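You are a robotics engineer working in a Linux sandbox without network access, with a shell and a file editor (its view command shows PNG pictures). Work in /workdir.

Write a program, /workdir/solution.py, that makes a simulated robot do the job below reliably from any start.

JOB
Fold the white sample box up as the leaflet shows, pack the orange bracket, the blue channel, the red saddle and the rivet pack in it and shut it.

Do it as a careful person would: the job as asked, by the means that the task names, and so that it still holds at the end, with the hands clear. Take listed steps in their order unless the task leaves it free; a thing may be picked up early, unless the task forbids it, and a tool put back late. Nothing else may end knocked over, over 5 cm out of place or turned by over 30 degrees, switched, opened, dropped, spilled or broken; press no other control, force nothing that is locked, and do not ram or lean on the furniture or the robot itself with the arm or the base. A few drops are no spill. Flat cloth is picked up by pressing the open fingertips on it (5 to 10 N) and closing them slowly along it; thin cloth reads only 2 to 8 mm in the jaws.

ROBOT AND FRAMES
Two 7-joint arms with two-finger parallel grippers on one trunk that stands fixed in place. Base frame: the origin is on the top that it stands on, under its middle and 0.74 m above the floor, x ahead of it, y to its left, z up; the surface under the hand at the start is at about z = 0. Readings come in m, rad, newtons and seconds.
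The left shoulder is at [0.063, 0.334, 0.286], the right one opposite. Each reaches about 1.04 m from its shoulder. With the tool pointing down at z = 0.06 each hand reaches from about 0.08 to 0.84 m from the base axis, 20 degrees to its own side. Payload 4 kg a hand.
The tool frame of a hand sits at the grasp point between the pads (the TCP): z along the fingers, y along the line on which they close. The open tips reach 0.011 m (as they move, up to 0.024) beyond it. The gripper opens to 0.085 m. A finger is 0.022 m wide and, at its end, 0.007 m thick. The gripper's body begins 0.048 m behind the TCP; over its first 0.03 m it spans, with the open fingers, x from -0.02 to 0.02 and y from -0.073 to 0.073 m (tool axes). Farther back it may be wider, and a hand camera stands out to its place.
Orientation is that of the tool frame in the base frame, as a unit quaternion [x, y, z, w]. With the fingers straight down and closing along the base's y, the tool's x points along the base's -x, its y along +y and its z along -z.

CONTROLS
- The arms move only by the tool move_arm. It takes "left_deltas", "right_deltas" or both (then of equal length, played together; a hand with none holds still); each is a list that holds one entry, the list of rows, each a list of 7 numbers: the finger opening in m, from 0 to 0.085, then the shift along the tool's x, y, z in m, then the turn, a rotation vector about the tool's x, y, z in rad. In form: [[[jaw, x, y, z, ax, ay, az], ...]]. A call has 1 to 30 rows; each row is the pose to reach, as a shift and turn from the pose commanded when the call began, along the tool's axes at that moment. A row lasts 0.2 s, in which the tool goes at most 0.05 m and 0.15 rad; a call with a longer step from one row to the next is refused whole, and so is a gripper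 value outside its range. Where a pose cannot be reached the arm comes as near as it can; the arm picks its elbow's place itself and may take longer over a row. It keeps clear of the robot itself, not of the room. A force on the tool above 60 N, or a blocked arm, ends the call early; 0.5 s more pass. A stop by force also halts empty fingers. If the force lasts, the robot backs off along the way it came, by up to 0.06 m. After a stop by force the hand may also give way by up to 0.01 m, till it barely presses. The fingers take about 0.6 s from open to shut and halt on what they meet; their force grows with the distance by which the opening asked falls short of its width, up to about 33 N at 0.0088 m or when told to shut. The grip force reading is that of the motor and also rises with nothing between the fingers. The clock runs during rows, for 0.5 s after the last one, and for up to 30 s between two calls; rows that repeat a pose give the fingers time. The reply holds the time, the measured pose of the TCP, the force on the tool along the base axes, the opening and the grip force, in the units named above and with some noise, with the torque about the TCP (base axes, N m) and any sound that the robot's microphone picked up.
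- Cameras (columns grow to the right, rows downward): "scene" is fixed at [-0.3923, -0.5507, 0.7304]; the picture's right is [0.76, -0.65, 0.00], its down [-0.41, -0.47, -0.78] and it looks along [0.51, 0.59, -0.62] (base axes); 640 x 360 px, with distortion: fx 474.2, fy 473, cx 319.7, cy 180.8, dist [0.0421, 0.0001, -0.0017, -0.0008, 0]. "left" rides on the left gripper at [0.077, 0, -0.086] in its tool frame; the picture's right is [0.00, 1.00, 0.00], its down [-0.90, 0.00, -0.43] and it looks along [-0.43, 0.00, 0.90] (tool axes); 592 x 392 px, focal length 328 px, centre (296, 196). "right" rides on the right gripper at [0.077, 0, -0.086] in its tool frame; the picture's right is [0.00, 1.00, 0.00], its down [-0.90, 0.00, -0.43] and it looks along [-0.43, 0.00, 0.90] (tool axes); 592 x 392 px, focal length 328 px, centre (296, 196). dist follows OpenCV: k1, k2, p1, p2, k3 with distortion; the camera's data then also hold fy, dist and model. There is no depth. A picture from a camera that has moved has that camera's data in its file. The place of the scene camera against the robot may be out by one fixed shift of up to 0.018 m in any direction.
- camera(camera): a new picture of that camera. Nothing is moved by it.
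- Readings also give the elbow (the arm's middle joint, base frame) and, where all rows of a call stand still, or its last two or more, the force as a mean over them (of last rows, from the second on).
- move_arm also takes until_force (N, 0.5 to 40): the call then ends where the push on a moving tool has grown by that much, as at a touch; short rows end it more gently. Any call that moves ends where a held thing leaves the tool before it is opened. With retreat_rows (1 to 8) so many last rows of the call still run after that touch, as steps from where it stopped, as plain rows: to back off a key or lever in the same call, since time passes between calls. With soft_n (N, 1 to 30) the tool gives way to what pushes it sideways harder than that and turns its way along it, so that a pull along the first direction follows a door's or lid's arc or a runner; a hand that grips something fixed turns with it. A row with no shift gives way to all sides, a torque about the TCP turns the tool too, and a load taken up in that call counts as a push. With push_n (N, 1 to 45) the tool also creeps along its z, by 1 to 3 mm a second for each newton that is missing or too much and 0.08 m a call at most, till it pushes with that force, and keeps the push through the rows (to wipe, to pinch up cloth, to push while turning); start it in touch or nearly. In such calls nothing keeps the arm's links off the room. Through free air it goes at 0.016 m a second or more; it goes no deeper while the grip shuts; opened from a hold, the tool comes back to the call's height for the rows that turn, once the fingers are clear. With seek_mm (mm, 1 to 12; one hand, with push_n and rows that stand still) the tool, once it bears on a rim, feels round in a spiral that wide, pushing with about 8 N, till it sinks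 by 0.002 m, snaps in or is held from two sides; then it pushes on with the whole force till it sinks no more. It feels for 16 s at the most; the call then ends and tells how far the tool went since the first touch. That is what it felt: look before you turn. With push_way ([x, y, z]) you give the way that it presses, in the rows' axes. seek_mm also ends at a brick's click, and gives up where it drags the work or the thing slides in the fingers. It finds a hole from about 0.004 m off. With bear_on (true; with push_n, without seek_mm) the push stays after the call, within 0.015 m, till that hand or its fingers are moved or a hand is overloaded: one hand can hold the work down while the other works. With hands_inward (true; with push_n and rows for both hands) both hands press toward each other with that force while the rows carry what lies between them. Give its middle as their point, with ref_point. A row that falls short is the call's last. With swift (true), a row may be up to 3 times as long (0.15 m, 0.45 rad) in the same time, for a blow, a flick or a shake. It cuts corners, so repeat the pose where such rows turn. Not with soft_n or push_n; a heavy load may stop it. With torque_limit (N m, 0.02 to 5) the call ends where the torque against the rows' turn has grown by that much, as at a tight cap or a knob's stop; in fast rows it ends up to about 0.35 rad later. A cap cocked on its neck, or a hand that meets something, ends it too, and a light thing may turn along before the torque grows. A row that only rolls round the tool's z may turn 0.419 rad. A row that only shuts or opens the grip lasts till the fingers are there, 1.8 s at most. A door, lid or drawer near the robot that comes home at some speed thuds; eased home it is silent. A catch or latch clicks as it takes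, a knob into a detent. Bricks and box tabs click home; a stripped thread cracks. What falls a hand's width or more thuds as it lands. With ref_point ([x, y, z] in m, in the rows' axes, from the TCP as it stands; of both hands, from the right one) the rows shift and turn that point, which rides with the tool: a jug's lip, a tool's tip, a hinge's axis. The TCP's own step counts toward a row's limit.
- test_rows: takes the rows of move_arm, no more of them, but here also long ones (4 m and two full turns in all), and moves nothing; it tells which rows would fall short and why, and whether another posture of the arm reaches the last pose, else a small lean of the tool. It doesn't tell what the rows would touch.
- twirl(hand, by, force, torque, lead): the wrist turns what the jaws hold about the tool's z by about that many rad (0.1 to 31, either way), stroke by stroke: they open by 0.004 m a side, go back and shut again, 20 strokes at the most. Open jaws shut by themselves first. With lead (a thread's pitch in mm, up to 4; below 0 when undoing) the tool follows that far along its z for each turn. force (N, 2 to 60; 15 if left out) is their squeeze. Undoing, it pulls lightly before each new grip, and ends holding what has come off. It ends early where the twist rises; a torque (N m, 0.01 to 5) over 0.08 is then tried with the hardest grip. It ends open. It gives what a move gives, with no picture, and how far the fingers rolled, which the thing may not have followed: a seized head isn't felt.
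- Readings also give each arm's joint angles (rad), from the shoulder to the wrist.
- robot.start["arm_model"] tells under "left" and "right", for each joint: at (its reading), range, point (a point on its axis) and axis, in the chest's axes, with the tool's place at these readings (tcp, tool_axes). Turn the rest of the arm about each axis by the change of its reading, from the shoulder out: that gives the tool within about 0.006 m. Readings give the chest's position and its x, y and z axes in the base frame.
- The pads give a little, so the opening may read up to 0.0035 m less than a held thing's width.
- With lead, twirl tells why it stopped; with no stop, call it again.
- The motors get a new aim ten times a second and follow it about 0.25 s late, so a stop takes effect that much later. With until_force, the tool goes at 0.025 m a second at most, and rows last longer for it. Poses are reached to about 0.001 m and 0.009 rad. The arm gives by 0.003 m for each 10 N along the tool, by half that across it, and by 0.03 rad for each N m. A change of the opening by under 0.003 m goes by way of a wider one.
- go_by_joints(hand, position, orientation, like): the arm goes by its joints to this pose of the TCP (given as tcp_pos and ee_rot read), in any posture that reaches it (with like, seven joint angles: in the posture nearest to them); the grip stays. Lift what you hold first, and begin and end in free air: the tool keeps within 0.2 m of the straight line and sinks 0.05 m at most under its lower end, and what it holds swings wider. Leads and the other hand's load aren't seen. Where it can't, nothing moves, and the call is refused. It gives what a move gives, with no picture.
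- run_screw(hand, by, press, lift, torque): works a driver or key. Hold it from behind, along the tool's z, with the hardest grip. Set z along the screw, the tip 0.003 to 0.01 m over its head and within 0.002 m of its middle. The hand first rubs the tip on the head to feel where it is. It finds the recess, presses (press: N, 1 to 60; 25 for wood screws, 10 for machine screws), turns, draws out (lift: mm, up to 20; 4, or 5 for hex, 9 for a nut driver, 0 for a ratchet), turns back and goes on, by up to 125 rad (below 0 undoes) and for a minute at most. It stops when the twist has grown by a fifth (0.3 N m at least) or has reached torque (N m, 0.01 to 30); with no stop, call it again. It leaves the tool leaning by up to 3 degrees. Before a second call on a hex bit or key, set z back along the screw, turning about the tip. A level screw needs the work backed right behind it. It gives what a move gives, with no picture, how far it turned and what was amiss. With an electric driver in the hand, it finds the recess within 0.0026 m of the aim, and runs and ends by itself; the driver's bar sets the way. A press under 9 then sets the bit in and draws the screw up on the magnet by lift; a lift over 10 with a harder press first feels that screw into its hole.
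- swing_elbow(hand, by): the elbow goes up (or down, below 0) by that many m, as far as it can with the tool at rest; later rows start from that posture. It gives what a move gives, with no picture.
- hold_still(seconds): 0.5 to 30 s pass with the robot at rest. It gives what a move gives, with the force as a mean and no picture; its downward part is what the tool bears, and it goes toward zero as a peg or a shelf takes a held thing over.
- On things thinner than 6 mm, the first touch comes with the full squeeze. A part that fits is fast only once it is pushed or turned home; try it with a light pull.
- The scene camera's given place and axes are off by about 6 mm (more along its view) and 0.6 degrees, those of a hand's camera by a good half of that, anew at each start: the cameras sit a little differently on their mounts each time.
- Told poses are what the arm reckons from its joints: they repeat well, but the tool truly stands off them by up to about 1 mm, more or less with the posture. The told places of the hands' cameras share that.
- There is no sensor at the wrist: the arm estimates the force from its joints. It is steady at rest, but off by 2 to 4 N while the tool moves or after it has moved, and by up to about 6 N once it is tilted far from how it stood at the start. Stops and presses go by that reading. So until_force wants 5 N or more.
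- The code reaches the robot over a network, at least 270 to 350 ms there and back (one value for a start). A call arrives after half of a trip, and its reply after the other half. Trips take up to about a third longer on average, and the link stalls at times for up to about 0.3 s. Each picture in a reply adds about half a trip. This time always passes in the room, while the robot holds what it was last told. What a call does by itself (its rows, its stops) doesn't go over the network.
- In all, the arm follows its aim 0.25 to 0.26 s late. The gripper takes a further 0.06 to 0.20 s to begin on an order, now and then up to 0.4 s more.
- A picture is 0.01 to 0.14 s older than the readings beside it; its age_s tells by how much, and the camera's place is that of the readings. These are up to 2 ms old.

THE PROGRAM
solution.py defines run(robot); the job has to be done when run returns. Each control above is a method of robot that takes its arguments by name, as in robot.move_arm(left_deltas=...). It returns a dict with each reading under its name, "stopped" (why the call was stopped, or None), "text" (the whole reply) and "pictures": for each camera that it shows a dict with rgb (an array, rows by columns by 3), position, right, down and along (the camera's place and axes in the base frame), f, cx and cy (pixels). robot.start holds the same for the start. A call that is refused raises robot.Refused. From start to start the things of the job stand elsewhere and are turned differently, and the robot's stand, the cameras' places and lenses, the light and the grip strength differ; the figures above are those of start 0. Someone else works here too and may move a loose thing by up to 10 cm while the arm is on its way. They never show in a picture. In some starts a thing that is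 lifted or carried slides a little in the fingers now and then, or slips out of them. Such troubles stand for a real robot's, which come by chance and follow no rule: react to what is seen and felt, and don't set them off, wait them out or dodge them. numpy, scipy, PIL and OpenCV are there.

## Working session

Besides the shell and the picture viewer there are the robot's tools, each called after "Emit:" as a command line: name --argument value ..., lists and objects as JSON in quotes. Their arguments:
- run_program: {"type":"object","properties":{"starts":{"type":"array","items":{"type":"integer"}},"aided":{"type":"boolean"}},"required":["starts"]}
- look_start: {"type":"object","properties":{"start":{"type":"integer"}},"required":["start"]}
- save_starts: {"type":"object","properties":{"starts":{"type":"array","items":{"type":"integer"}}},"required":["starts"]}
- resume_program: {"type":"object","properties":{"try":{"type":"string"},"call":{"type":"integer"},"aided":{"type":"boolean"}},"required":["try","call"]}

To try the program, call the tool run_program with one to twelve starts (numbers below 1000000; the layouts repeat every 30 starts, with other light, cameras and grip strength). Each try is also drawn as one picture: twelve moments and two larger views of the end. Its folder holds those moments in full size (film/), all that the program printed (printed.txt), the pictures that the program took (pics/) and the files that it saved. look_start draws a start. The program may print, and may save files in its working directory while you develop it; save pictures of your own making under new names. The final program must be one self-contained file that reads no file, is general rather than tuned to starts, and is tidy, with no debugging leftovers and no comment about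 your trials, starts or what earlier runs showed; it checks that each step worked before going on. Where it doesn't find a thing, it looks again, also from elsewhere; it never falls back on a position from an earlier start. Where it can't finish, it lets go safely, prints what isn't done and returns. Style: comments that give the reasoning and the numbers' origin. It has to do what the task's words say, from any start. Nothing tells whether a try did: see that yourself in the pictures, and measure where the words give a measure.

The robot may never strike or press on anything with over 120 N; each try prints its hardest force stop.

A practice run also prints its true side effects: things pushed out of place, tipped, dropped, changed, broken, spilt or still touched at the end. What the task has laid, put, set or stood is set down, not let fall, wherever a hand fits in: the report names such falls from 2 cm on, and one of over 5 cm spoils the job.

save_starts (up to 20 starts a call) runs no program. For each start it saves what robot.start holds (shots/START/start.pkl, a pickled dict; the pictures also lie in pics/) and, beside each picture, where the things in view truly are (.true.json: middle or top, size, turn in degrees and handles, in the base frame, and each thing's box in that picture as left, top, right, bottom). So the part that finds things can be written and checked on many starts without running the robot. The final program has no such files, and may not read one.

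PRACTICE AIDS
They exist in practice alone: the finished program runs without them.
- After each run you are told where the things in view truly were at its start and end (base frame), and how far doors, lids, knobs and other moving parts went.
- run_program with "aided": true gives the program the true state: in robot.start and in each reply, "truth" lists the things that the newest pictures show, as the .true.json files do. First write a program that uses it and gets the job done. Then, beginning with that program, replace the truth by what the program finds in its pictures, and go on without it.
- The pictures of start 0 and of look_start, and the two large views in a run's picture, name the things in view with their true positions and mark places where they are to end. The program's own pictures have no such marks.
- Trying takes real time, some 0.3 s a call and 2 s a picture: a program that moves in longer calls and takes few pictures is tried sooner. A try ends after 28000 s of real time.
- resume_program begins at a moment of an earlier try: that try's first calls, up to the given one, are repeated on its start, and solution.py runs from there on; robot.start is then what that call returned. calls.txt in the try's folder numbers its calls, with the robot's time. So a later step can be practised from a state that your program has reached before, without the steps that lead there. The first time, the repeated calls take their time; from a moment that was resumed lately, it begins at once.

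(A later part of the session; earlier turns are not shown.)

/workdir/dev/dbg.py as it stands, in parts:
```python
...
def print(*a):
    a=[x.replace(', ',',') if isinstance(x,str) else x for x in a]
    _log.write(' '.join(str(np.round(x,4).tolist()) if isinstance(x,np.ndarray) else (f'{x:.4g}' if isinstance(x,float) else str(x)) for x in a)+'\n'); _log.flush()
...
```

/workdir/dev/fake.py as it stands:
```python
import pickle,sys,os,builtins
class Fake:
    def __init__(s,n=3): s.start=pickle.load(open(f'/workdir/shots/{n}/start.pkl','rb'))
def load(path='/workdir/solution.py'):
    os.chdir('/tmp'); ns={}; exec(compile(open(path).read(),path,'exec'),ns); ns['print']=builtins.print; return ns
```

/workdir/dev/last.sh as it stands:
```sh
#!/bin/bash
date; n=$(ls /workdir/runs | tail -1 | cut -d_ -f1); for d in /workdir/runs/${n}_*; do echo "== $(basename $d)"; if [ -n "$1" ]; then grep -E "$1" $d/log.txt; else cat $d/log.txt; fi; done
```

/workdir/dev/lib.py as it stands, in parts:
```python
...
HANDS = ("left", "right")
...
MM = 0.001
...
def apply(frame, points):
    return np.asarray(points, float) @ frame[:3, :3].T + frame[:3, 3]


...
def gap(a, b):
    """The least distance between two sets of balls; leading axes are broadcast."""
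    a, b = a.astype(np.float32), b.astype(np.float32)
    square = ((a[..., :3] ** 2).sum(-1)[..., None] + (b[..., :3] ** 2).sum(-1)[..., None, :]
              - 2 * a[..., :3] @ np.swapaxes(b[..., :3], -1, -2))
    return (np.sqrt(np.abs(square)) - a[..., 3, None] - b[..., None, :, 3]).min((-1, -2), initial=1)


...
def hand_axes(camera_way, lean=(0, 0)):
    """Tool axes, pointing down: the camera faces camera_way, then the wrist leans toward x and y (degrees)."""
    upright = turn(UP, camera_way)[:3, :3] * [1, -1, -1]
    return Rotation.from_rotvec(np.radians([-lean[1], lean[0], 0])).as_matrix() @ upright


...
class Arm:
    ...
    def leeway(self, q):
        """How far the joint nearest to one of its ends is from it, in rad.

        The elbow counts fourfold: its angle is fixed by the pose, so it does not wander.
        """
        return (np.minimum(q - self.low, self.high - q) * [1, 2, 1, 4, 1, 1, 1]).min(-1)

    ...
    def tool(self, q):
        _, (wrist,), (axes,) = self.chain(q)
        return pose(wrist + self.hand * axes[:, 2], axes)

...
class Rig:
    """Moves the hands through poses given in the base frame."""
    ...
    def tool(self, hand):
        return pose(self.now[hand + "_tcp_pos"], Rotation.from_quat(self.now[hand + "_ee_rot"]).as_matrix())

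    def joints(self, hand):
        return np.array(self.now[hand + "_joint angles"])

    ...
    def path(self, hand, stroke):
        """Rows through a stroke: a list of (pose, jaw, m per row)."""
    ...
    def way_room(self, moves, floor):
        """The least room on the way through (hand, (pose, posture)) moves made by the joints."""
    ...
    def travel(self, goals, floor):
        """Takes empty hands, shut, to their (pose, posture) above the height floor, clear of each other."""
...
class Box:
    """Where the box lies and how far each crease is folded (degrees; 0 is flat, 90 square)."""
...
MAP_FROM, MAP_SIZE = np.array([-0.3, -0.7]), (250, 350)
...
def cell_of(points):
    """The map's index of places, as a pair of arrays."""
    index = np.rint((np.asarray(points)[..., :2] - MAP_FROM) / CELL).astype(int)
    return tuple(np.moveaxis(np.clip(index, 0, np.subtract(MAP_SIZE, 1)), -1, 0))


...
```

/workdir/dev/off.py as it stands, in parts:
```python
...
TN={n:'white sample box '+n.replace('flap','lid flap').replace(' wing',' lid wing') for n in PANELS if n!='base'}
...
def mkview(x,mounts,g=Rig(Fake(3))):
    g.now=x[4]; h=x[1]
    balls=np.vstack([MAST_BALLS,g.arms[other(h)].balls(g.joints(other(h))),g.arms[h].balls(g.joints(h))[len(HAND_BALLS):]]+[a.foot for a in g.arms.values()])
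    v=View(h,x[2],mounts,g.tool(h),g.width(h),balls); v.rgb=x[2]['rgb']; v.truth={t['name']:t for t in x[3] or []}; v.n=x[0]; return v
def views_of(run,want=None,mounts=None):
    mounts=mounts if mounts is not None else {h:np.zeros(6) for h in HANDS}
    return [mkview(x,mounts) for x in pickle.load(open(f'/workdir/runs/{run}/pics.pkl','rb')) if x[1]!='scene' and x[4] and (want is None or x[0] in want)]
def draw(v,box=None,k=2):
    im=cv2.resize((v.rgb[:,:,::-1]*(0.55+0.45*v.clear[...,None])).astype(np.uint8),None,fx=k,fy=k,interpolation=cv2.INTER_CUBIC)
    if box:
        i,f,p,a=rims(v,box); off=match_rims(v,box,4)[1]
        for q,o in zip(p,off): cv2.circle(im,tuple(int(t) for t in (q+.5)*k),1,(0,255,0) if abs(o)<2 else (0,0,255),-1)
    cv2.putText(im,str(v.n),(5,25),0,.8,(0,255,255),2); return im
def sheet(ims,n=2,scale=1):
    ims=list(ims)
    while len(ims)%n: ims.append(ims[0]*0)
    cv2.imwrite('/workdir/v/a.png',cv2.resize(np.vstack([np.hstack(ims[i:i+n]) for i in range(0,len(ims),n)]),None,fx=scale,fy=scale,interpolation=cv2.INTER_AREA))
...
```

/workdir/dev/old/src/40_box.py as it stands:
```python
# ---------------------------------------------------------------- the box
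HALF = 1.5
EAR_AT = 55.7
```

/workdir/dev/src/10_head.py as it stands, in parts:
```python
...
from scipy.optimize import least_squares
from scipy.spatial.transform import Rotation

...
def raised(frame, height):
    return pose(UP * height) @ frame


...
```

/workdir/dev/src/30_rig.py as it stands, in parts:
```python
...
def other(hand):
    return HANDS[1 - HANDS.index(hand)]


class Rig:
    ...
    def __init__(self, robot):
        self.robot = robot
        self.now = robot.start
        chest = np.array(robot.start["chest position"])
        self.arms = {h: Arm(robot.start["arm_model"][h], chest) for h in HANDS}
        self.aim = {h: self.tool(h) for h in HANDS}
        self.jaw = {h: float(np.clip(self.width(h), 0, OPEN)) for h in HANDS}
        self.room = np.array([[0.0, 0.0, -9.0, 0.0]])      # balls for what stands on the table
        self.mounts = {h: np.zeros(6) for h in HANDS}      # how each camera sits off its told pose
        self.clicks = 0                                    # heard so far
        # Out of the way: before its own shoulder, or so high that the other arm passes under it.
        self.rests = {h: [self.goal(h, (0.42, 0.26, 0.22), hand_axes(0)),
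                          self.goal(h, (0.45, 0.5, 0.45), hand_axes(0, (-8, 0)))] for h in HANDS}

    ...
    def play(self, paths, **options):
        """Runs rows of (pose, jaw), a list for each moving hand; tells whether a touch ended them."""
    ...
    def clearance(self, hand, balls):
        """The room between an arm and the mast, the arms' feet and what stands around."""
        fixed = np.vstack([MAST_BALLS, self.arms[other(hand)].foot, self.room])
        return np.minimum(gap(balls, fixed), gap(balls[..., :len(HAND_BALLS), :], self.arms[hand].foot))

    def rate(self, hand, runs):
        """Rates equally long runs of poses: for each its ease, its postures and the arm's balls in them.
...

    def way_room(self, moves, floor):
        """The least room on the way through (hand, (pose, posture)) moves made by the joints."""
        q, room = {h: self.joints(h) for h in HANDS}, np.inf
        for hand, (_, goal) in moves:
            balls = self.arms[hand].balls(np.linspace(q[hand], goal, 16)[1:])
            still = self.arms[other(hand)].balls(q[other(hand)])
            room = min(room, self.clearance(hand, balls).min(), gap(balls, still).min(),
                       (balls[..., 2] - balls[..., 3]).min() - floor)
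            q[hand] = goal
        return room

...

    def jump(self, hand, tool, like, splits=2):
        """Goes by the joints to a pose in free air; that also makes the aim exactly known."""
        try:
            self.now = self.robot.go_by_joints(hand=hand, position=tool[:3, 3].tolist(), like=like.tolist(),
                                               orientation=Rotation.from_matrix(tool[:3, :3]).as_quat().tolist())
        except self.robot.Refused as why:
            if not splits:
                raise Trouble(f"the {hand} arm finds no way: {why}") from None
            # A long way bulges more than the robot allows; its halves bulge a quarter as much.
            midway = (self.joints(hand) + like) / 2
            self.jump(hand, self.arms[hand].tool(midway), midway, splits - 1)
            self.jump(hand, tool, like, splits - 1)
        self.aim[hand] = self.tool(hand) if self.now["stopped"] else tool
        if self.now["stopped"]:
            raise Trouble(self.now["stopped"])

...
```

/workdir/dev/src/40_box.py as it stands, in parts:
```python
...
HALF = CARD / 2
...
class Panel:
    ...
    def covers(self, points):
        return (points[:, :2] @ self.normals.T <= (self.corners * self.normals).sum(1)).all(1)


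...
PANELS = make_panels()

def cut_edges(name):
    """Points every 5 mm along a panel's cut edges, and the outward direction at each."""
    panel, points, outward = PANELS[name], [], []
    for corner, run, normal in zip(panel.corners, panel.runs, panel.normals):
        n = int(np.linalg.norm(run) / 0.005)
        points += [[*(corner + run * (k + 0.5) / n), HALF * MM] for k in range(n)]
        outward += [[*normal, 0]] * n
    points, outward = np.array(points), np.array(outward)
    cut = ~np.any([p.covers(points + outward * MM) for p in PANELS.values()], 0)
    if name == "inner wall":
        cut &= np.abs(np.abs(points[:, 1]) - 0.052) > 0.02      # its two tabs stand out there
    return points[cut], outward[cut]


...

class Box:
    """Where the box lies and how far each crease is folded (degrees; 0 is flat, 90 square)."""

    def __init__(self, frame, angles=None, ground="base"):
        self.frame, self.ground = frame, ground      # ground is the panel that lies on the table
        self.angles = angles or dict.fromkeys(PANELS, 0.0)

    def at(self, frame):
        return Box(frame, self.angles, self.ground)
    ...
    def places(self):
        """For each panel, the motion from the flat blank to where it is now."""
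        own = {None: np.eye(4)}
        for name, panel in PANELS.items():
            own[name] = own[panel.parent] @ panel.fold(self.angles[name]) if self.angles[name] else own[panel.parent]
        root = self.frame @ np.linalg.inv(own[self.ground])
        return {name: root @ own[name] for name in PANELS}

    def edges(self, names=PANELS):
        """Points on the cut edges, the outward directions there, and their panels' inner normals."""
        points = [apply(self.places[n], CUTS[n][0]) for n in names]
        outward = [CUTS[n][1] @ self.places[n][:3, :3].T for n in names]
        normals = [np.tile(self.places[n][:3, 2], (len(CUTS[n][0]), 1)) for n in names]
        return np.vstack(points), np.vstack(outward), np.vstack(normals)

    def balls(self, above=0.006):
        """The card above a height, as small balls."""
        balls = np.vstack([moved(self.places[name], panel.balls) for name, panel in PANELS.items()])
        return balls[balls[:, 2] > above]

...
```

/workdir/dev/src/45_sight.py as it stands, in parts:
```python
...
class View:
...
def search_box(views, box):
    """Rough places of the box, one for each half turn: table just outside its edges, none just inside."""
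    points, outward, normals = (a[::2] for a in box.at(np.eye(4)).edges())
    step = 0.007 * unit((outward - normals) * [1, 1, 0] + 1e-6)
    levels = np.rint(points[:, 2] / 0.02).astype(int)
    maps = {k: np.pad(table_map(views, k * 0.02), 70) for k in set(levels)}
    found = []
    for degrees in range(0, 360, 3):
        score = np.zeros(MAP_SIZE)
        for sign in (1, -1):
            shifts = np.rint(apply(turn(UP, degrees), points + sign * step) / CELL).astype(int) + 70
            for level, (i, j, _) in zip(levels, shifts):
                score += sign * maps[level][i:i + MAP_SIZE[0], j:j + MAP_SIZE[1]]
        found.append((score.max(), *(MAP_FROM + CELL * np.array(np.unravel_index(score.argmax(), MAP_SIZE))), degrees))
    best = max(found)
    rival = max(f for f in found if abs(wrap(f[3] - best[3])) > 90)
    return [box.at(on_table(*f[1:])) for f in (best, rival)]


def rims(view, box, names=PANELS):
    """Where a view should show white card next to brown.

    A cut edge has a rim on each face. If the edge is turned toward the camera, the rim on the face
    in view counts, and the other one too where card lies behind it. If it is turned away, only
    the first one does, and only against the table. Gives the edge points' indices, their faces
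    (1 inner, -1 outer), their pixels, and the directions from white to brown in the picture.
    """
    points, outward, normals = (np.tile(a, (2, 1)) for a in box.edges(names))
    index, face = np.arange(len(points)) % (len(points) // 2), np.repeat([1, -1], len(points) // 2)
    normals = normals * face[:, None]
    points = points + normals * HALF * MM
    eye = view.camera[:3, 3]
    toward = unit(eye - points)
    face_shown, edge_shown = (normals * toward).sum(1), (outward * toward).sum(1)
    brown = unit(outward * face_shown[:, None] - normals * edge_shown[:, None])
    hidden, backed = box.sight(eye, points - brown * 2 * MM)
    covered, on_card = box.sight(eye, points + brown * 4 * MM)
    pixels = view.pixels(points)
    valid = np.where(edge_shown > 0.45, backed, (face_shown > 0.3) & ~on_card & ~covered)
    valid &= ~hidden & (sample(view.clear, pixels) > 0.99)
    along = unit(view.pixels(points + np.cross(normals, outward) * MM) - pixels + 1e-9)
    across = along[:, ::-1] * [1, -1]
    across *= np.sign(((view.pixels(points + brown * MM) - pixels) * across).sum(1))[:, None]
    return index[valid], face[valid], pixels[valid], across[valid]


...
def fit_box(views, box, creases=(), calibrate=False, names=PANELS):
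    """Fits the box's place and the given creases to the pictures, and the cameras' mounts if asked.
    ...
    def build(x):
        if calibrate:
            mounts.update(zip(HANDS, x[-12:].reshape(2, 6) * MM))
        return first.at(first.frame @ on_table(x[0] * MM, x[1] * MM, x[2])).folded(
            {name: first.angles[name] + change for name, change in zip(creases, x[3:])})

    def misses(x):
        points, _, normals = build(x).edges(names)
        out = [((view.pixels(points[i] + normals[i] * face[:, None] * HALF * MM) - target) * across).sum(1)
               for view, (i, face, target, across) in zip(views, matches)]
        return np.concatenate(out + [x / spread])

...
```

```bash
cd /workdir && dev/last.sh | cut -c1-220
```

```text
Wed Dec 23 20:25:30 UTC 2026
== 061_start0
left [-0.1143, 0.1026, 0.12] [-0.2419, 0.0, -0.9703]
right [0.097, 0.1012, 0.12] [-0.1378, -0.2411, -0.9607]
10 0.008 0 1 turned 12.3 l 44 slip 22 r 55 slip 23 [0.4, 1.1, 9.7] [1.7, -1.1, 11.2] [4.4, 0.4, 8.8] [-0.7, -6.2, 12.1]
10 0.008 0 -1 turned -12.6 l 47 slip 23 r 57 slip 20 [0.9, 3.3, 7.4] [0.7, -1.5, 10.0] [-2.2, 2.2, 7.0] [4.3, 1.0, 7.1]
5 0.008 0 1 turned 10.3 l 42 slip 22 r 61 slip 30 [2.5, 2.0, 4.9] [0.6, 0.4, 5.2] [4.3, 1.4, 4.4] [-0.1, -3.9, 6.2]
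5 0.008 0 -1 turned -9.3 l 49 slip 33 r 55 slip 22 [-0.2, 2.2, 3.4] [0.8, -0.6, 5.4] [-0.5, 0.9, 2.4] [3.9, 0.0, 6.9]
20 0.008 0 1 turned 12.7 l 39 slip 20 r 66 slip 26 [-0.8, 5.4, 17.4] [0.8, -2.8, 21.1] [7.7, 1.1, 15.2] [-3.3, -11.3, 24.8]
20 0.008 0 -1 turned -14.2 l 46 slip 21 r 54 slip 17 [-1.1, 4.2, 18.2] [0.2, -5.4, 24.7] [-7.9, 4.6, 19.1] [8.4, 3.3, 19.6]
10 0.003 0 1 turned 13.9 l 41 slip 20 r 60 slip 22 [0.2, 1.1, 8.5] [0.4, -1.2, 11.7] [4.0, -0.2, 7.1] [-1.9, -5.5, 11.6]
10 0.003 0 -1 turned -13.9 l 44 slip 20 r 56 slip 19 [-0.5, 2.8, 7.7] [-0.9, -0.6, 11.4] [-3.9, 2.3, 6.9] [3.9, 1.5, 8.2]
10 0.02 0 1 turned 10.9 l 43 slip 21 r 59 slip 29 [0.2, 2.4, 6.5] [-0.7, -1.7, 12.9] [4.2, -0.9, 8.2] [-2.2, -5.1, 12.3]
10 0.02 0 -1 turned -9.9 l 49 slip 28 r 54 slip 25 [0.2, 3.8, 8.6] [-0.5, -1.8, 12.2] [-4.4, 3.8, 11.0] [5.7, 1.8, 11.5]
10 0.008 1 1 turned 15.3 l 42 slip 16 r 62 slip 20 [-0.3, 2.7, 7.2] [1.8, 0.1, 8.7] [4.1, -0.1, 6.8] [-1.1, -6.5, 11.8]
10 0.008 1 -1 turned -14.0 l 46 slip 20 r 54 slip 17 [-1.1, 3.2, 8.8] [1.4, -2.9, 11.3] [-3.2, 2.9, 6.7] [2.8, 0.2, 8.2]
20 0.008 1 1 turned 15.2 l 43 slip 16 r 62 slip 21 [1.0, 4.9, 17.2] [1.8, -2.2, 20.8] [7.7, 0.9, 16.8] [-0.8, -11.6, 23.1]
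20 0.008 1 -1 turned -16.0 l 45 slip 16 r 54 slip 14 [0.2, 6.1, 19.0] [0.0, -1.9, 19.3] [-8.3, 4.7, 21.1] [8.0, 5.1, 19.8]
```

```bash
cd /workdir && cat > v/show.py <<'E'
import sys; sys.path.insert(0,'/workdir/dev')
from off import *
# usage: show.py RUN log# ...  (two pictures before each log number with the fitted box)
run=sys.argv[1]; S,G=pickle.load(open(f'/workdir/runs/{run}/states.pkl','rb')); ims=[]
base=int(os.environ.get('BASE',0))
for n in map(int,sys.argv[2:]):
    s=S[n]; box=Box(s['frame'],s['angles'],s['ground'])
    ims+=[draw(v,box) for v in views_of(run,(n-1-base,n-base),s['mounts'])]
sheet(ims,2,float(os.environ.get('K',0.75)))
E
python3 v/show.py 060_start15 202 187
```

```text
(no output)
```

View /workdir/v/a.png

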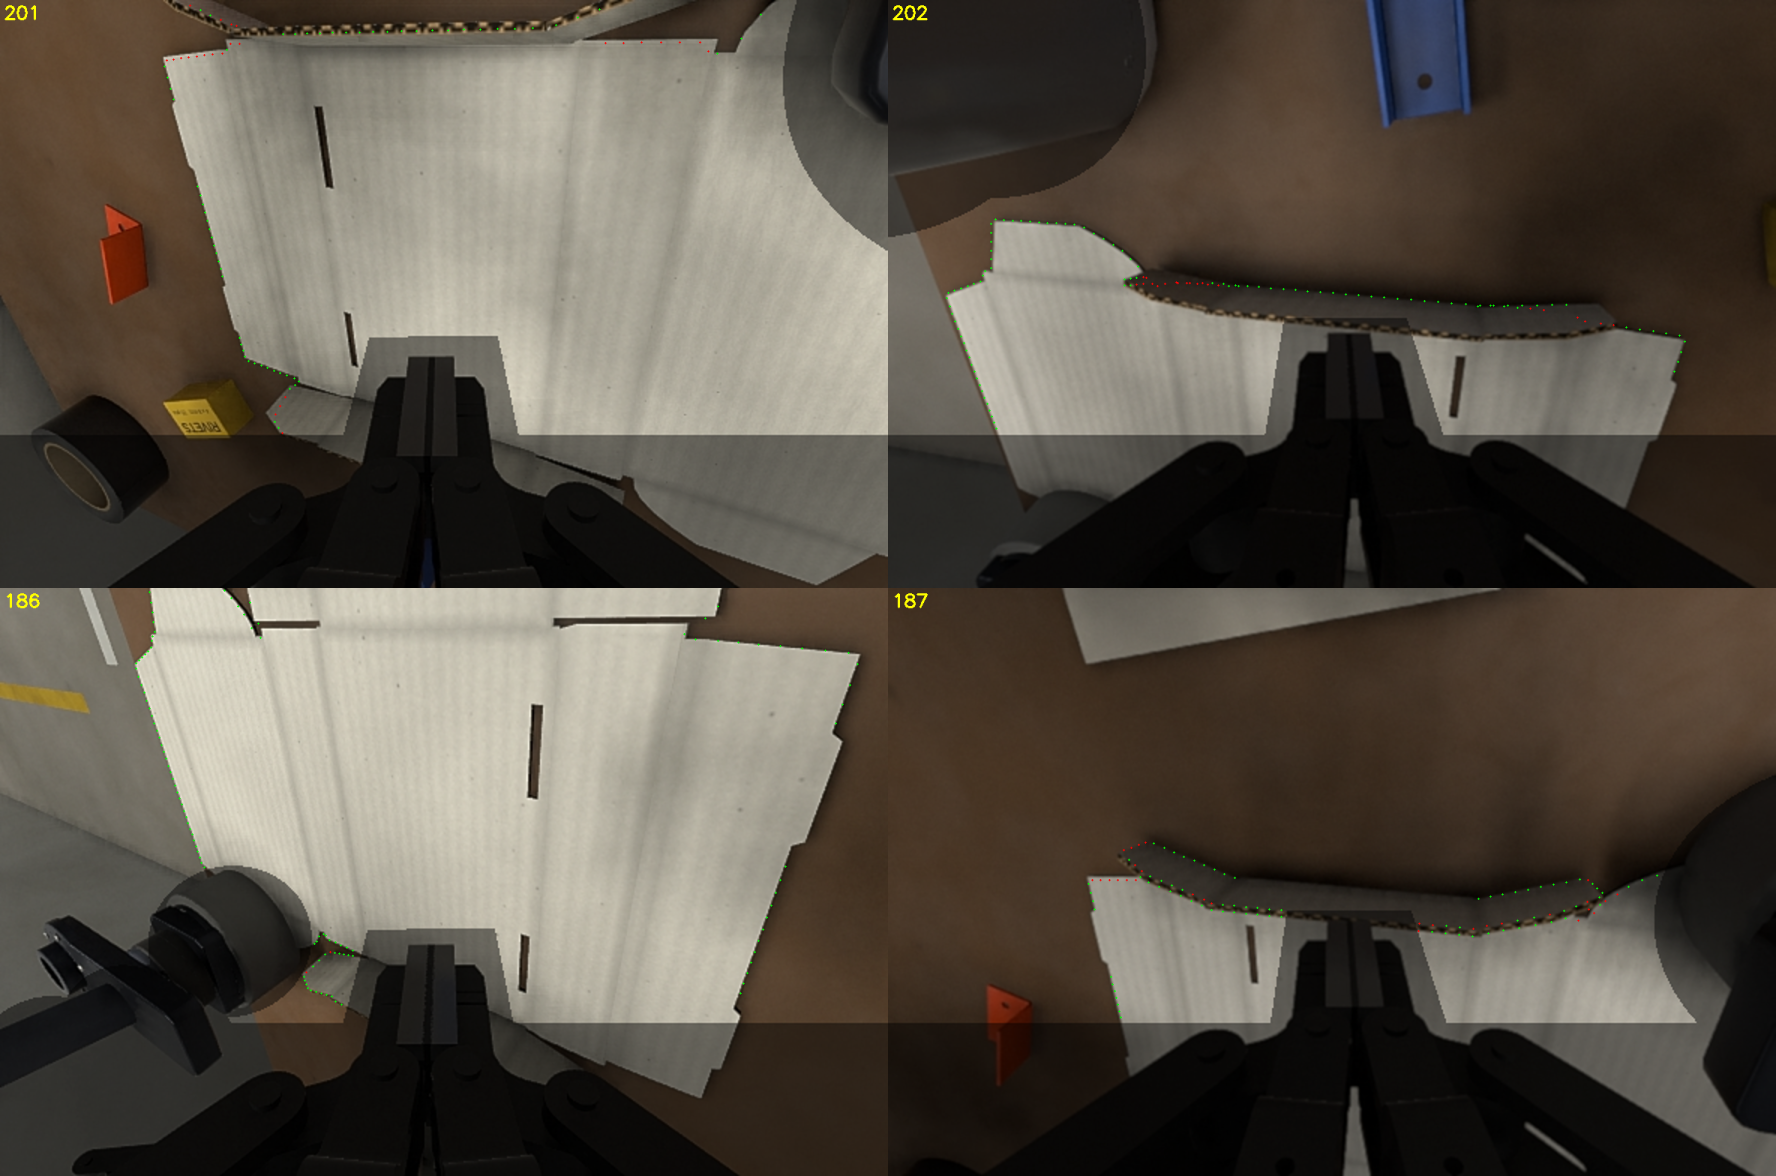

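View /workdir/runs/060_start15/film.png

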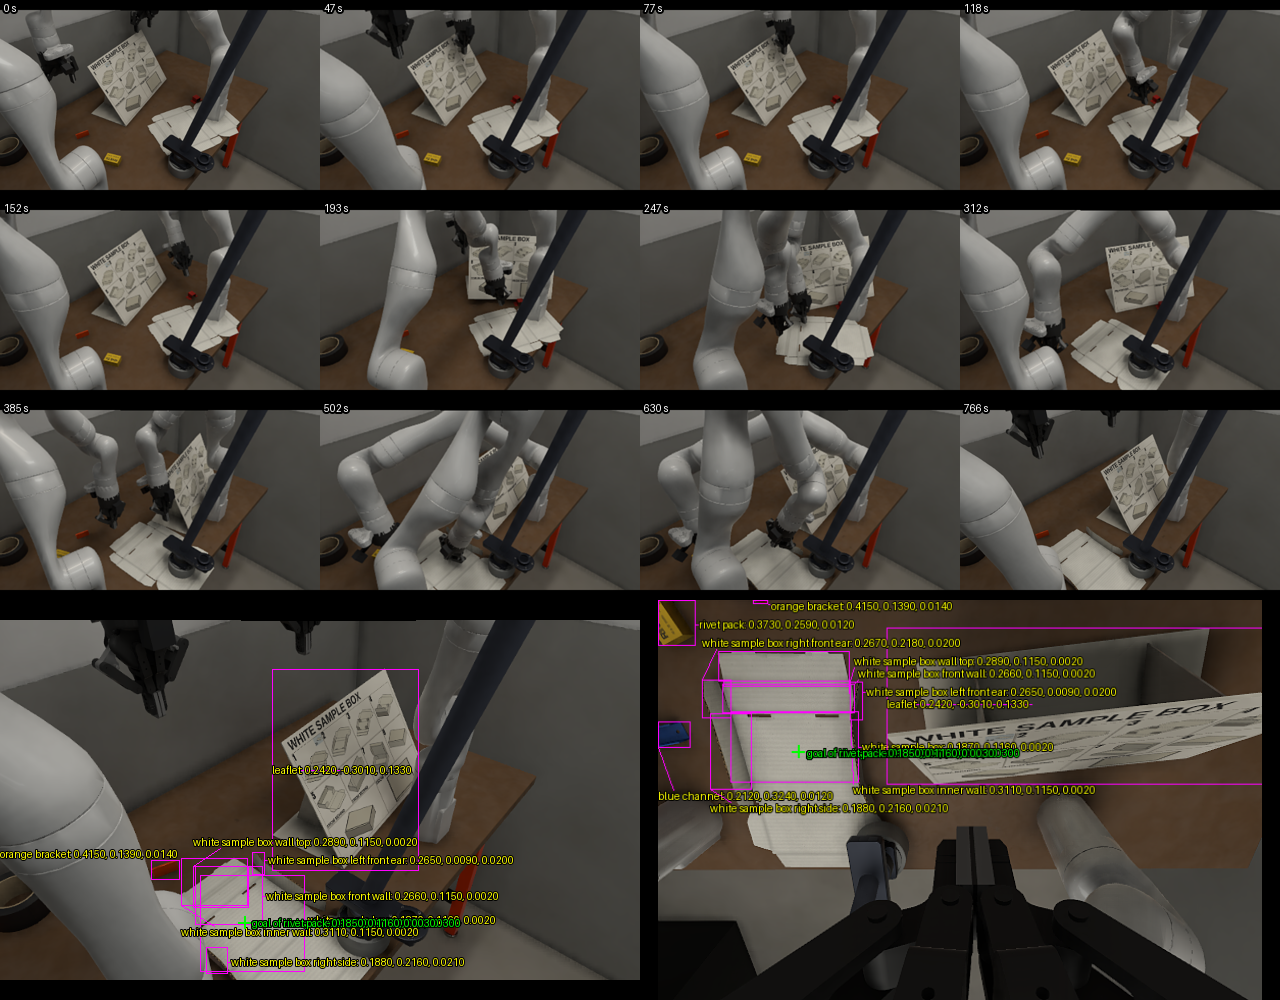

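```bash
cd /workdir && cat > v/x.py <<'E'
import sys; sys.path.insert(0,'/workdir/dev')
from off import *
P=pickle.load(open('/workdir/runs/060_start15/pics.pkl','rb'))
last=None
for n,h,p,T,now in P:
    L=[t for t in T or [] if t['name']=='leaflet']
    if n<180: print(n,h[0],now['time'],'R',np.round(now['right_tcp_pos'],2),np.round(now['right_joint angles'],1),(L[0]['centre'][:2],L[0]['yaw']) if L else '')
print([t for t in P[1][3] if t['name']=='leaflet'])
S,G=pickle.load(open('/workdir/runs/060_start15/states.pkl','rb'))
im=np.dstack([np.uint8(np.clip(G['free']*2000,0,255)),np.uint8(np.clip(G['bare']*2000,0,255)),np.zeros(MAP_SIZE,np.uint8)])
im=cv2.resize(im,None,fx=4,fy=4)
for b in G['balls'][1:]:
    i,j=cell_of(b[:3]); cv2.putText(im,'%d'%(b[2]*100+2),(int(j*4-6),int(i*4+3)),0,.35,(255,255,255))
cv2.imwrite('v/a.png',im[200:])
E
python3 v/x.py
```

```text
4 l 21.6 R [ 0.39 -0.15  0.48] [-1.2  0.2 -2.2  1.5  0.6  1.5 -1. ] ([0.452, -0.193], -76.0)
5 r 21.6 R [ 0.39 -0.15  0.48] [-1.2  0.2 -2.2  1.5  0.6  1.5 -1. ] ([0.452, -0.193], -76.0)
8 l 37.0 R [ 0.27 -0.15  0.44] [ 2.4  0.3  2.2  1.5 -0.2  1.8 -0.3] ([0.452, -0.193], -76.0)
9 r 37.0 R [ 0.27 -0.15  0.44] [ 2.4  0.3  2.2  1.5 -0.2  1.8 -0.3] ([0.452, -0.193], -76.0)
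12 l 54.9 R [ 0.42 -0.26  0.24] [ 0.2  0.2  0.   1.8 -0.   1.1 -0.2] ([0.452, -0.193], -76.0)
14 l 60.9 R [ 0.42 -0.26  0.24] [ 0.2  0.2  0.   1.8 -0.   1.1 -0.2] ([0.452, -0.193], -76.0)
16 l 67.3 R [ 0.42 -0.26  0.24] [ 0.2  0.2  0.   1.8 -0.   1.1 -0.2] ([0.452, -0.193], -76.0)
18 l 70.8 R [ 0.42 -0.26  0.24] [ 0.2  0.2  0.   1.8 -0.   1.1 -0.2] ([0.452, -0.193], -76.0)
21 r 84.4 R [ 0.07 -0.17  0.14] [ 2.6  0.2  1.3  2.5 -0.2  0.8 -2. ] 
23 r 89.5 R [ 0.09 -0.14  0.13] [ 1.4  0.2 -0.   2.4  0.   0.8 -0.8] 
26 r 101.6 R [ 0.08 -0.21  0.24] [-0.6  0.6 -2.5  2.4  0.3  1.3 -0.2] 
29 r 118.0 R [ 0.13 -0.19  0.14] [ 1.8  0.3  1.   2.4 -0.3  0.9  2.4] 
32 r 130.1 R [ 0.23 -0.38  0.12] [-0.3  0.5  0.   2.2  0.   1.   0. ] ([0.452, -0.193], -76.0)
41 r 148.7 R [ 0.27 -0.39  0.12] [-0.3  0.5  0.   2.1  0.   1.1  0. ] ([0.452, -0.193], -76.0)
47 r 162.8 R [0.21 0.15 0.12] [ 1.3  0.6  0.   1.6 -0.   0.9  0.7] ([0.452, -0.193], -76.0)
56 r 180.8 R [0.31 0.2  0.12] [ 1.1  0.8  0.   1.3 -0.   1.1  0.8] ([0.452, -0.193], -76.0)
61 l 197.7 R [ 0.25 -0.09  0.12] [ 0.7  0.4 -0.1  2.1 -0.2  0.8  1. ] ([0.234, -0.389], -124.0)
62 r 197.7 R [ 0.25 -0.09  0.12] [ 0.7  0.4 -0.1  2.1 -0.2  0.8  1. ] ([0.234, -0.389], -124.0)
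66 l 219.0 R [ 0.24 -0.09  0.12] [ 0.7  0.4 -0.1  2.1 -0.2  0.8  1. ] 
67 r 219.0 R [ 0.24 -0.09  0.12] [ 0.7  0.4 -0.1  2.1 -0.2  0.8  1. ] 
75 l 234.9 R [ 0.3  -0.08  0.12] [ 0.7  0.5 -0.   1.9 -0.2  0.9  1. ] 
76 r 234.9 R [ 0.3  -0.08  0.12] [ 0.7  0.5 -0.   1.9 -0.2  0.9  1. ] 
79 l 243.9 R [ 0.22 -0.13  0.12] [ 0.7  0.3  0.   2.2 -0.2  0.8 -0.5] 
80 r 243.9 R [ 0.22 -0.13  0.12] [ 0.7  0.3  0.   2.2 -0.2  0.8 -0.5] 
87 l 258.8 R [ 0.21 -0.08  0.12] [ 0.8  0.4  0.   2.1 -0.3  0.8 -0.6] 
88 r 258.8 R [ 0.21 -0.08  0.12] [ 0.8  0.4  0.   2.1 -0.3  0.8 -0.6] 
92 l 274.3 R [ 0.14 -0.1   0.12] [ 1.6  0.4  0.8  2.3 -0.6  0.8 -0.3] 
93 r 274.3 R [ 0.14 -0.1   0.12] [ 1.6  0.4  0.8  2.3 -0.6  0.8 -0.3] 
100 l 285.9 R [ 0.14 -0.08  0.12] [ 1.6  0.4  0.8  2.3 -0.6  0.9 -0.4] 
101 r 285.9 R [ 0.14 -0.08  0.12] [ 1.6  0.4  0.8  2.3 -0.6  0.9 -0.4] 
104 l 289.5 R [ 0.14 -0.08  0.12] [ 1.6  0.4  0.8  2.3 -0.6  0.9 -0.4] 
105 r 289.5 R [ 0.14 -0.08  0.12] [ 1.6  0.4  0.8  2.3 -0.6  0.9 -0.4] 
112 l 300.8 R [ 0.14 -0.08  0.12] [ 1.6  0.4  0.8  2.3 -0.6  0.9 -0.4] 
113 r 300.8 R [ 0.14 -0.08  0.12] [ 1.6  0.4  0.8  2.3 -0.6  0.9 -0.4] 
117 r 313.7 R [0.21 0.22 0.12] [ 1.3  0.7 -0.   1.5 -0.1  0.8  0.5] 
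126 r 331.9 R [0.22 0.31 0.12] [ 1.3  0.9 -0.   1.1 -0.1  1.   0.5] 
132 l 349.1 R [ 0.42 -0.26  0.24] [ 0.2  0.2  0.   1.8 -0.   1.1 -0.2] ([0.239, -0.394], -122.0)
141 l 367.3 R [ 0.42 -0.26  0.24] [ 0.2  0.2  0.   1.8 -0.   1.1 -0.2] ([0.239, -0.394], -122.0)
146 l 385.2 R [ 0.14 -0.08  0.12] [ 1.6  0.4  0.8  2.3 -0.6  0.9 -0.4] 
147 r 385.2 R [ 0.14 -0.08  0.12] [ 1.6  0.4  0.8  2.3 -0.6  0.9 -0.4] 
151 l 397.0 R [0.13 0.09 0.12] [ 1.2  0.6 -0.   1.8 -0.3  0.9  0.5] 
152 r 397.0 R [0.13 0.09 0.12] [ 1.2  0.6 -0.   1.8 -0.3  0.9  0.5] 
160 l 413.0 R [0.18 0.19 0.12] [ 1.2  0.8 -0.   1.4 -0.2  1.1  0.5] 
161 r 413.0 R [0.18 0.19 0.12] [ 1.2  0.8 -0.   1.4 -0.2  1.1  0.5] 
164 l 423.1 R [0.17 0.03 0.12] [ 1.1  0.5  0.   1.9 -0.3  0.9 -0.9] 
165 r 423.1 R [0.17 0.03 0.12] [ 1.1  0.5  0.   1.9 -0.3  0.9 -0.9] 
172 l 435.0 R [0.18 0.04 0.12] [ 1.1  0.5  0.   1.9 -0.3  0.9 -0.9] 
173 r 435.0 R [0.18 0.04 0.12] [ 1.1  0.5  0.   1.9 -0.3  0.9 -0.9] 
176 l 450.5 R [ 0.16 -0.04  0.12] [ 0.8  0.5 -0.9  2.2  0.8  0.8  2.5] 
177 r 450.5 R [ 0.16 -0.04  0.12] [ 0.8  0.5 -0.9  2.2  0.8  0.8  2.5] 
[{'name': 'leaflet', 'centre': [0.452, -0.193, 0.133], 'size': [0.42, 0.193, 0.265], 'yaw': -76.0, 'tilt': 0, 'foot_top_z': [0.0, 0.265]}]
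```

View /workdir/v/a.png

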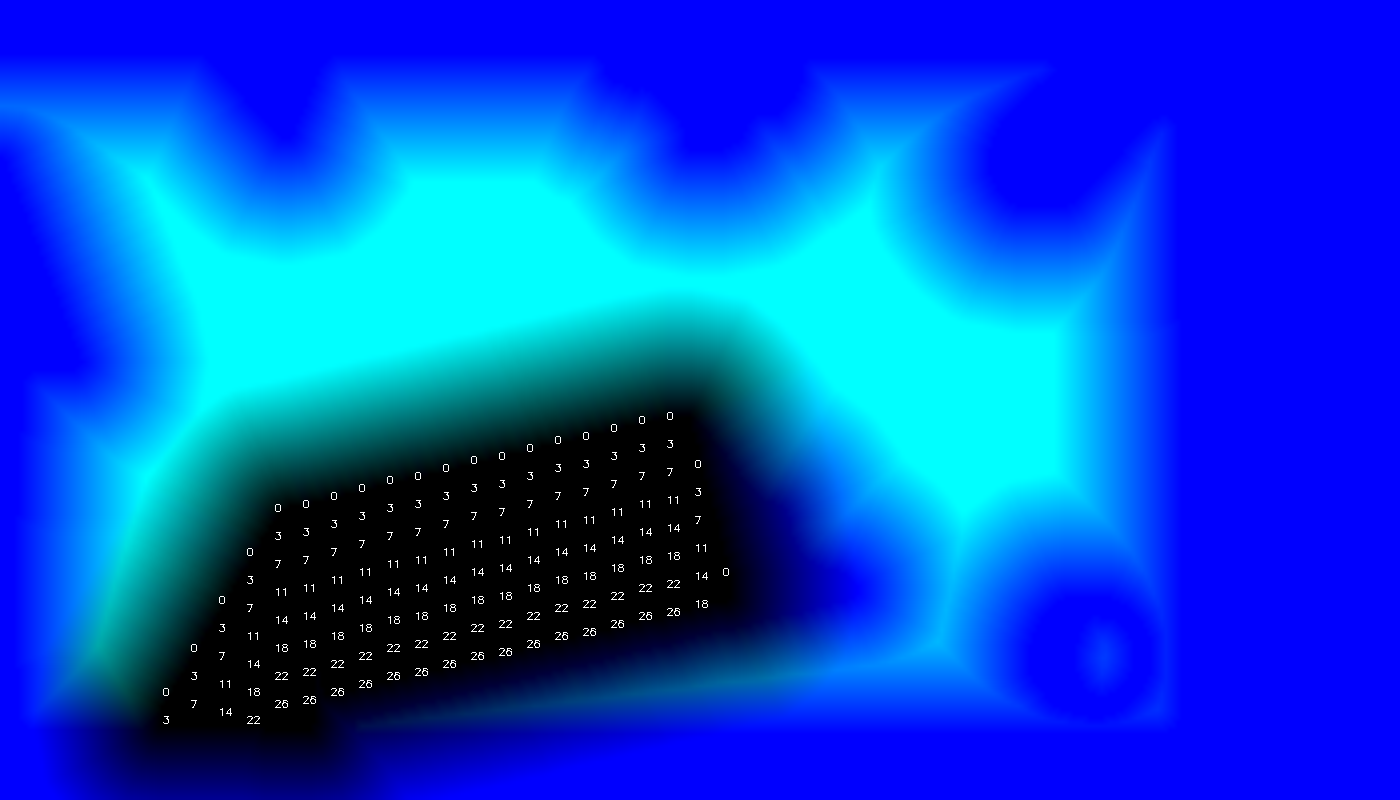

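```bash
cd /workdir && sed -n 55,62p runs/060_start15/calls.txt; cat > v/x.py <<'E'
import sys; sys.path.insert(0,'/workdir/dev')
from off import *
P={x[0]:x for x in pickle.load(open('/workdir/runs/060_start15/pics.pkl','rb'))}
S,G=pickle.load(open('/workdir/runs/060_start15/states.pkl','rb'))
g=Rig(Fake(15)); g.room=G['balls']
for a,b in ((56,61),(141,146)):
    g.now=P[b][4]; goals={h:(g.tool(h),g.joints(h)) for h in HANDS}; g.now=P[a][4]; g.jaw={h:0 for h in HANDS}
    print([ (g.tool(h)[:3,3].round(2),g.joints(h).round(1)) for h in HANDS])
    M=[]; g.jump=lambda h,t,q:M.append((h,(t,q)))
    g.travel(goals,0.06)
    for k,(h,(t,q)) in enumerate(M): print(h,t[:3,3].round(2),q.round(1),g.way_room(M[:k+1],0.06))
E
python3 v/x.py
```

```text
55 180.8 s move_arm
56 181.2 s camera
57 183.8 s move_arm
58 187.9 s go_by_joints
59 193.3 s go_by_joints
60 197.7 s go_by_joints
61 198.0 s camera
62 198.6 s camera
[(array([0.45, 0.5 , 0.48]), array([-0.4,  0.2,  0. ,  1.1, -0.1,  1.7,  0.5])), (array([0.31, 0.2 , 0.12]), array([ 1.1,  0.8,  0. ,  1.3, -0. ,  1.1,  0.8]))]
right [ 0.42 -0.26  0.24] [ 0.2  0.2  0.   1.8 -0.   1.1 -0.2] -0.008498125
left [ 0.15 -0.19  0.12] [ 1.3  0.6 -0.   1.7 -0.3  0.6  0.5] -0.008498125
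right [ 0.25 -0.09  0.12] [ 0.7  0.4 -0.1  2.1 -0.2  0.8  1. ] -0.008498125
[(array([0.37, 0.26, 0.12]), array([ 0.9,  0.4,  0.9,  2.2, -0.5,  0.7,  1.6])), (array([ 0.42, -0.26,  0.24]), array([ 0.2,  0.2,  0. ,  1.8, -0. ,  1.1, -0.2]))]
left [0.42 0.26 0.24] [ 0.2  0.2  0.   1.8 -0.   1.1 -0.2] 0.04355796382535633
left [0.27 0.08 0.12] [ 0.3  0.5 -0.8  2.2  0.5  0.7 -1.4] 0.03151068411883519
right [ 0.14 -0.08  0.12] [ 1.6  0.4  0.8  2.3 -0.6  0.9 -0.4] 0.03151068411883519
```

```bash
cd /workdir && python3 - <<'E'
p='dev/src/30_rig.py'; s=open(p).read()
a=s.index("    def way_room"); b=s.index("    def jump")
s=s[:a]+'''    def way_costs(self, hand, stops, floor):
        """What it costs a hand to go from each of its stops to each, for each stop of the other hand.

        A move costs more the farther the joints turn, and much more with less than 25 mm of room.
        """
        q, beside = (np.array([posture for _, posture in stops[h]]) for h in (hand, other(hand)))
        still, costs = self.arms[other(hand)].balls(beside)[:, None], np.zeros((len(q), len(q), len(beside)))
        for i, j in itertools.combinations(range(len(q)), 2):
            balls = self.arms[hand].balls(np.linspace(q[i], q[j], 24))
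            room = min(self.clearance(hand, balls).min(), (balls[..., 2] - balls[..., 3]).min() - floor, 0.025)
            room = np.minimum(room, gap(balls, still).min(1))
            costs[i, j] = costs[j, i] = 1 + np.abs(q[i] - q[j]).max() + ((0.025 - room) / 0.005) ** 2
        return costs

    def travel(self, goals, floor):
        """Takes empty hands, shut, to their (pose, posture) above the height floor, by the cheapest stops."""
        if any(self.jaw.values()):
            self.play({h: [(self.aim[h], 0)] * 2 for h in HANDS})
        stops = {}
        for hand in HANDS:
            here = self.aim[hand], self.joints(hand)
            ends = [here, goals.get(hand, here)]
            above = [raised(tool, 0.18) for tool, _ in ends]
            ease, q, _ = self.rate(hand, np.array(above)[:, None])
            stops[hand] = ends + self.rests[hand] + [(above[k], q[k, 0]) for k in np.flatnonzero(ease > 0.1)]
        left, right = (self.way_costs(hand, stops, floor) for hand in HANDS)
        n, m = len(left), len(right)
        graph = np.einsum("ijk,kl->ikjl", left, np.eye(m)) + np.einsum("kli,ij->ikjl", right, np.eye(n))
        at, end = 0, m * ("left" in goals) + ("right" in goals)
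        onward = dijkstra(graph.reshape(n * m, n * m), indices=end, return_predecessors=True)[1]
        while at != end:
            for hand, old, new in zip(HANDS, divmod(at, m), divmod(onward[at], m)):
                if new != old:
                    self.jump(hand, *stops[hand][new])
            at = onward[at]

'''+s[b:]
s=s.replace('''        # Out of the way: before its own shoulder, or so high that the other arm passes under it.
        self.rests = {h: [self.goal(h, (0.42, 0.26, 0.22), hand_axes(0)),
''','''        # Out of the way: before its own shoulder, or so high that the other arm passes under it.
        self.rests = {h: [self.goal(h, (0.36, 0.2, 0.28), hand_axes(0)), self.goal(h, (0.4, 0.36, 0.24), hand_axes(0)),
''')
open(p,'w').write(s)
p='dev/src/10_head.py'; s=open(p).read()
s=s.replace("from scipy.spatial","from scipy.sparse.csgraph import dijkstra\nfrom scipy.spatial")
open(p,'w').write(s)
s=open('v/x.py').read()
s=s.replace(",g.way_room(M[:k+1],0.06))",",wr(M[:k+1],0.06))").replace("    g.travel(goals,0.06)","    t=time.time(); g.travel(goals,0.06); print(time.time()-t)").replace("for a,b in","""def wr(moves,floor,self=g):
        q, room = {h: self.joints(h) for h in HANDS}, np.inf
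        for hand, (_, goal) in moves:
            balls = self.arms[hand].balls(np.linspace(q[hand], goal, 36)[1:])
            still = self.arms[other(hand)].balls(q[other(hand)])
            room = np.round([self.clearance(hand, balls).min(), gap(balls, still).min(),(balls[..., 2] - balls[..., 3]).min() - floor],3)
            q[hand] = goal
        return room
for a,b in""")
s+="print([(r[1].round(2),g.arms['left'].leeway(r[1])) for r in g.rests['left']])"
open('v/x.py','w').write(s)
E
python3 v/x.py
```

```text
[(array([0.45, 0.5 , 0.48]), array([-0.4,  0.2,  0. ,  1.1, -0.1,  1.7,  0.5])), (array([0.31, 0.2 , 0.12]), array([ 1.1,  0.8,  0. ,  1.3, -0. ,  1.1,  0.8]))]
0.047469377517700195
right [ 0.25 -0.09  0.12] [ 0.7  0.4 -0.1  2.1 -0.2  0.8  1. ] [0.053 0.151 0.035]
right [ 0.45 -0.5   0.48] [-0.5  0.2 -0.   1.1 -0.1  1.7  0.4] [0.042 0.34  0.043]
left [ 0.15 -0.19  0.3 ] [ 1.3  0.4  0.   1.4 -0.2  1.1  0.4] [0.095 0.05  0.174]
left [ 0.15 -0.19  0.12] [ 1.3  0.6 -0.   1.7 -0.3  0.6  0.5] [0.055 0.049 0.036]
right [ 0.25 -0.09  0.12] [ 0.7  0.4 -0.1  2.1 -0.2  0.8  1. ] [0.042 0.01  0.036]
[(array([0.37, 0.26, 0.12]), array([ 0.9,  0.4,  0.9,  2.2, -0.5,  0.7,  1.6])), (array([ 0.42, -0.26,  0.24]), array([ 0.2,  0.2,  0. ,  1.8, -0. ,  1.1, -0.2]))]
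0.042090654373168945
right [ 0.14 -0.08  0.12] [ 1.6  0.4  0.8  2.3 -0.6  0.9 -0.4] [0.061 0.229 0.039]
left [0.45 0.5  0.48] [-0.5  0.2  0.   1.1 -0.1  1.7  0.4] [0.181 0.247 0.046]
left [0.27 0.08 0.12] [ 0.3  0.5 -0.8  2.2  0.5  0.7 -1.4] [0.096 0.069 0.032]
[(array([-0.78,  0.25, -1.44,  1.81,  0.25,  1.31, -0.73]), np.float64(0.4916761970361558)), (array([-1.06,  0.28, -1.22,  1.86,  0.29,  1.19, -0.25]), np.float64(0.5643353039633224)), (array([-0.46,  0.19,  0.  ,  1.11, -0.06,  1.71,  0.45]), np.float64(0.32918472196257964))]
```

```bash
cd /workdir && python3 - <<'E'
p='dev/src/40_box.py'; s=open(p).read()
a=s.index("def cut_edges"); b=s.index("class Box")
s=s[:a]+'''def outline(name):
    """Points every 5 mm round a panel, the outward direction at each, and whether the card is cut there."""
    panel, points, outward = PANELS[name], [], []
    for corner, run, normal in zip(panel.corners, panel.runs, panel.normals):
        n = int(np.linalg.norm(run) / 0.005)
        points += [[*(corner + run * (k + 0.5) / n), HALF * MM] for k in range(n)]
        outward += [[*normal, 0]] * n
    points, outward = np.array(points), np.array(outward)
    cut = ~np.any([p.covers(points + outward * MM) for p in PANELS.values()], 0)
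    tabs = (points[:, 0] < -0.141) & (np.abs(np.abs(points[:, 1]) - 0.052) < 0.02)
    return points[~tabs], outward[~tabs], cut[~tabs]


OUTLINES = {name: outline(name) for name in PANELS}


'''+s[b:]
a=s.index("    def edges"); b=s.index("    def balls(self, above")
s=s[:a]+'''    def edges(self, names=PANELS):
        """Points round panels, the outward directions there, the panels' inner normals, and which are cut."""
        sets = [(apply(self.places[n], points), outward @ self.places[n][:3, :3].T,
                 np.tile(self.places[n][:3, 2], (len(cut), 1)), cut) for n in names for points, outward, cut in [OUTLINES[n]]]
        return [np.concatenate(column) for column in zip(*sets)]

'''+s[b:]
open(p,'w').write(s)
p='dev/src/45_sight.py'; s=open(p).read()
s=s.replace('''    points, outward, normals = (a[::2] for a in box.at(np.eye(4)).edges())
''','''    *edges, cut = box.at(np.eye(4)).edges()
    points, outward, normals = (a[cut][::2] for a in edges)
''')
s=s.replace("points, outward, normals = (np.tile(a, (2, 1)) for a in box.edges(names))","points, outward, normals, cut = (np.concatenate([a, a]) for a in box.edges(names))")
s=s.replace("np.where(edge_shown > 0.45, backed,","np.where(cut & (edge_shown > 0.45), backed,")
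s=s.replace("points, _, normals = build(x).edges(names)","points, _, normals, _ = build(x).edges(names)")
s=s.replace("""the first one does, and only against the table. Gives the edge points' indices, their faces
    (1 inner, -1 outer), their pixels, and the directions from white to brown in the picture.""","""the first one does, and like a crease only against the table. Gives the edge points' indices, their
    faces (1 inner, -1 outer), their pixels, and the directions from white to brown in the picture.""")
open(p,'w').write(s)
E
cat > v/vis.py <<'E'
import sys; sys.path.insert(0,'/workdir/dev')
from off import *
def cases(run,lo=0):
    S,G=pickle.load(open(f'/workdir/runs/{run}/states.pkl','rb')); P=pickle.load(open(f'/workdir/runs/{run}/pics.pkl','rb')); D={x[0]:x for x in P}
    A=dict.fromkeys(PANELS,0.)
    for x in P:
        T={t['name']:t for t in x[3]}
        for k in TN:
            if TN[k] in T: A[k]=T[TN[k]]['now']
        n=x[0]
        if n in S and n-1 in D and n>=lo: yield n,[mkview(D[k],S[n]['mounts']) for k in (n-1,n)],Box(S[n]['frame'],dict(A),S[n]['ground'])
def setwhite(v,k,sig=0.6,c=10):
    rgb=cv2.GaussianBlur(np.float32(v.rgb/np.array([1.04,1,.93])),(0,0),sig)
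    v.white=np.log(rgb[...,2]+10)*k[0]+k[1]*np.log((rgb[...,2]+c)/(rgb[...,0]+c))
if __name__=='__main__':
    C=[c for r,lo,hi in (('060_start3',60,200),('060_start12',125,290),('060_start15',185,210)) for c in cases(r,lo) if c[0]<hi]
    for k in ((1,0),(0.7,0.7),(0.5,1),(0.25,1.2),(0,1.5)):
        out=[]
        for n,V,box in C:
            for v in V: setwhite(v,k,c=3)
            t=time.time(); out.append(fit_box(V,box)[1])
        print(k,np.round(out,2).min(),np.mean(out).round(3),time.time()-t)
    n,V,box=C[-1]; ims=[]
    for k in ((1,0),(0.5,1),(0,1.5)):
        for v in (V[1],C[17][1][0]):
            setwhite(v,k,c=3); ims.append(cv2.cvtColor(np.uint8(np.clip((v.white-np.percentile(v.white,90))*130+230,0,255)),cv2.COLOR_GRAY2BGR)[:300])
    sheet(ims,2,1.3)
E
python3 v/vis.py
```

```text
(1, 0) 0.61 0.824 0.10239577293395996
(0.7, 0.7) 0.66 0.831 0.13144826889038086
(0.5, 1) 0.66 0.827 0.10645914077758789
(0.25, 1.2) 0.65 0.807 0.0957794189453125
(0, 1.5) 0.62 0.763 0.08891105651855469
```

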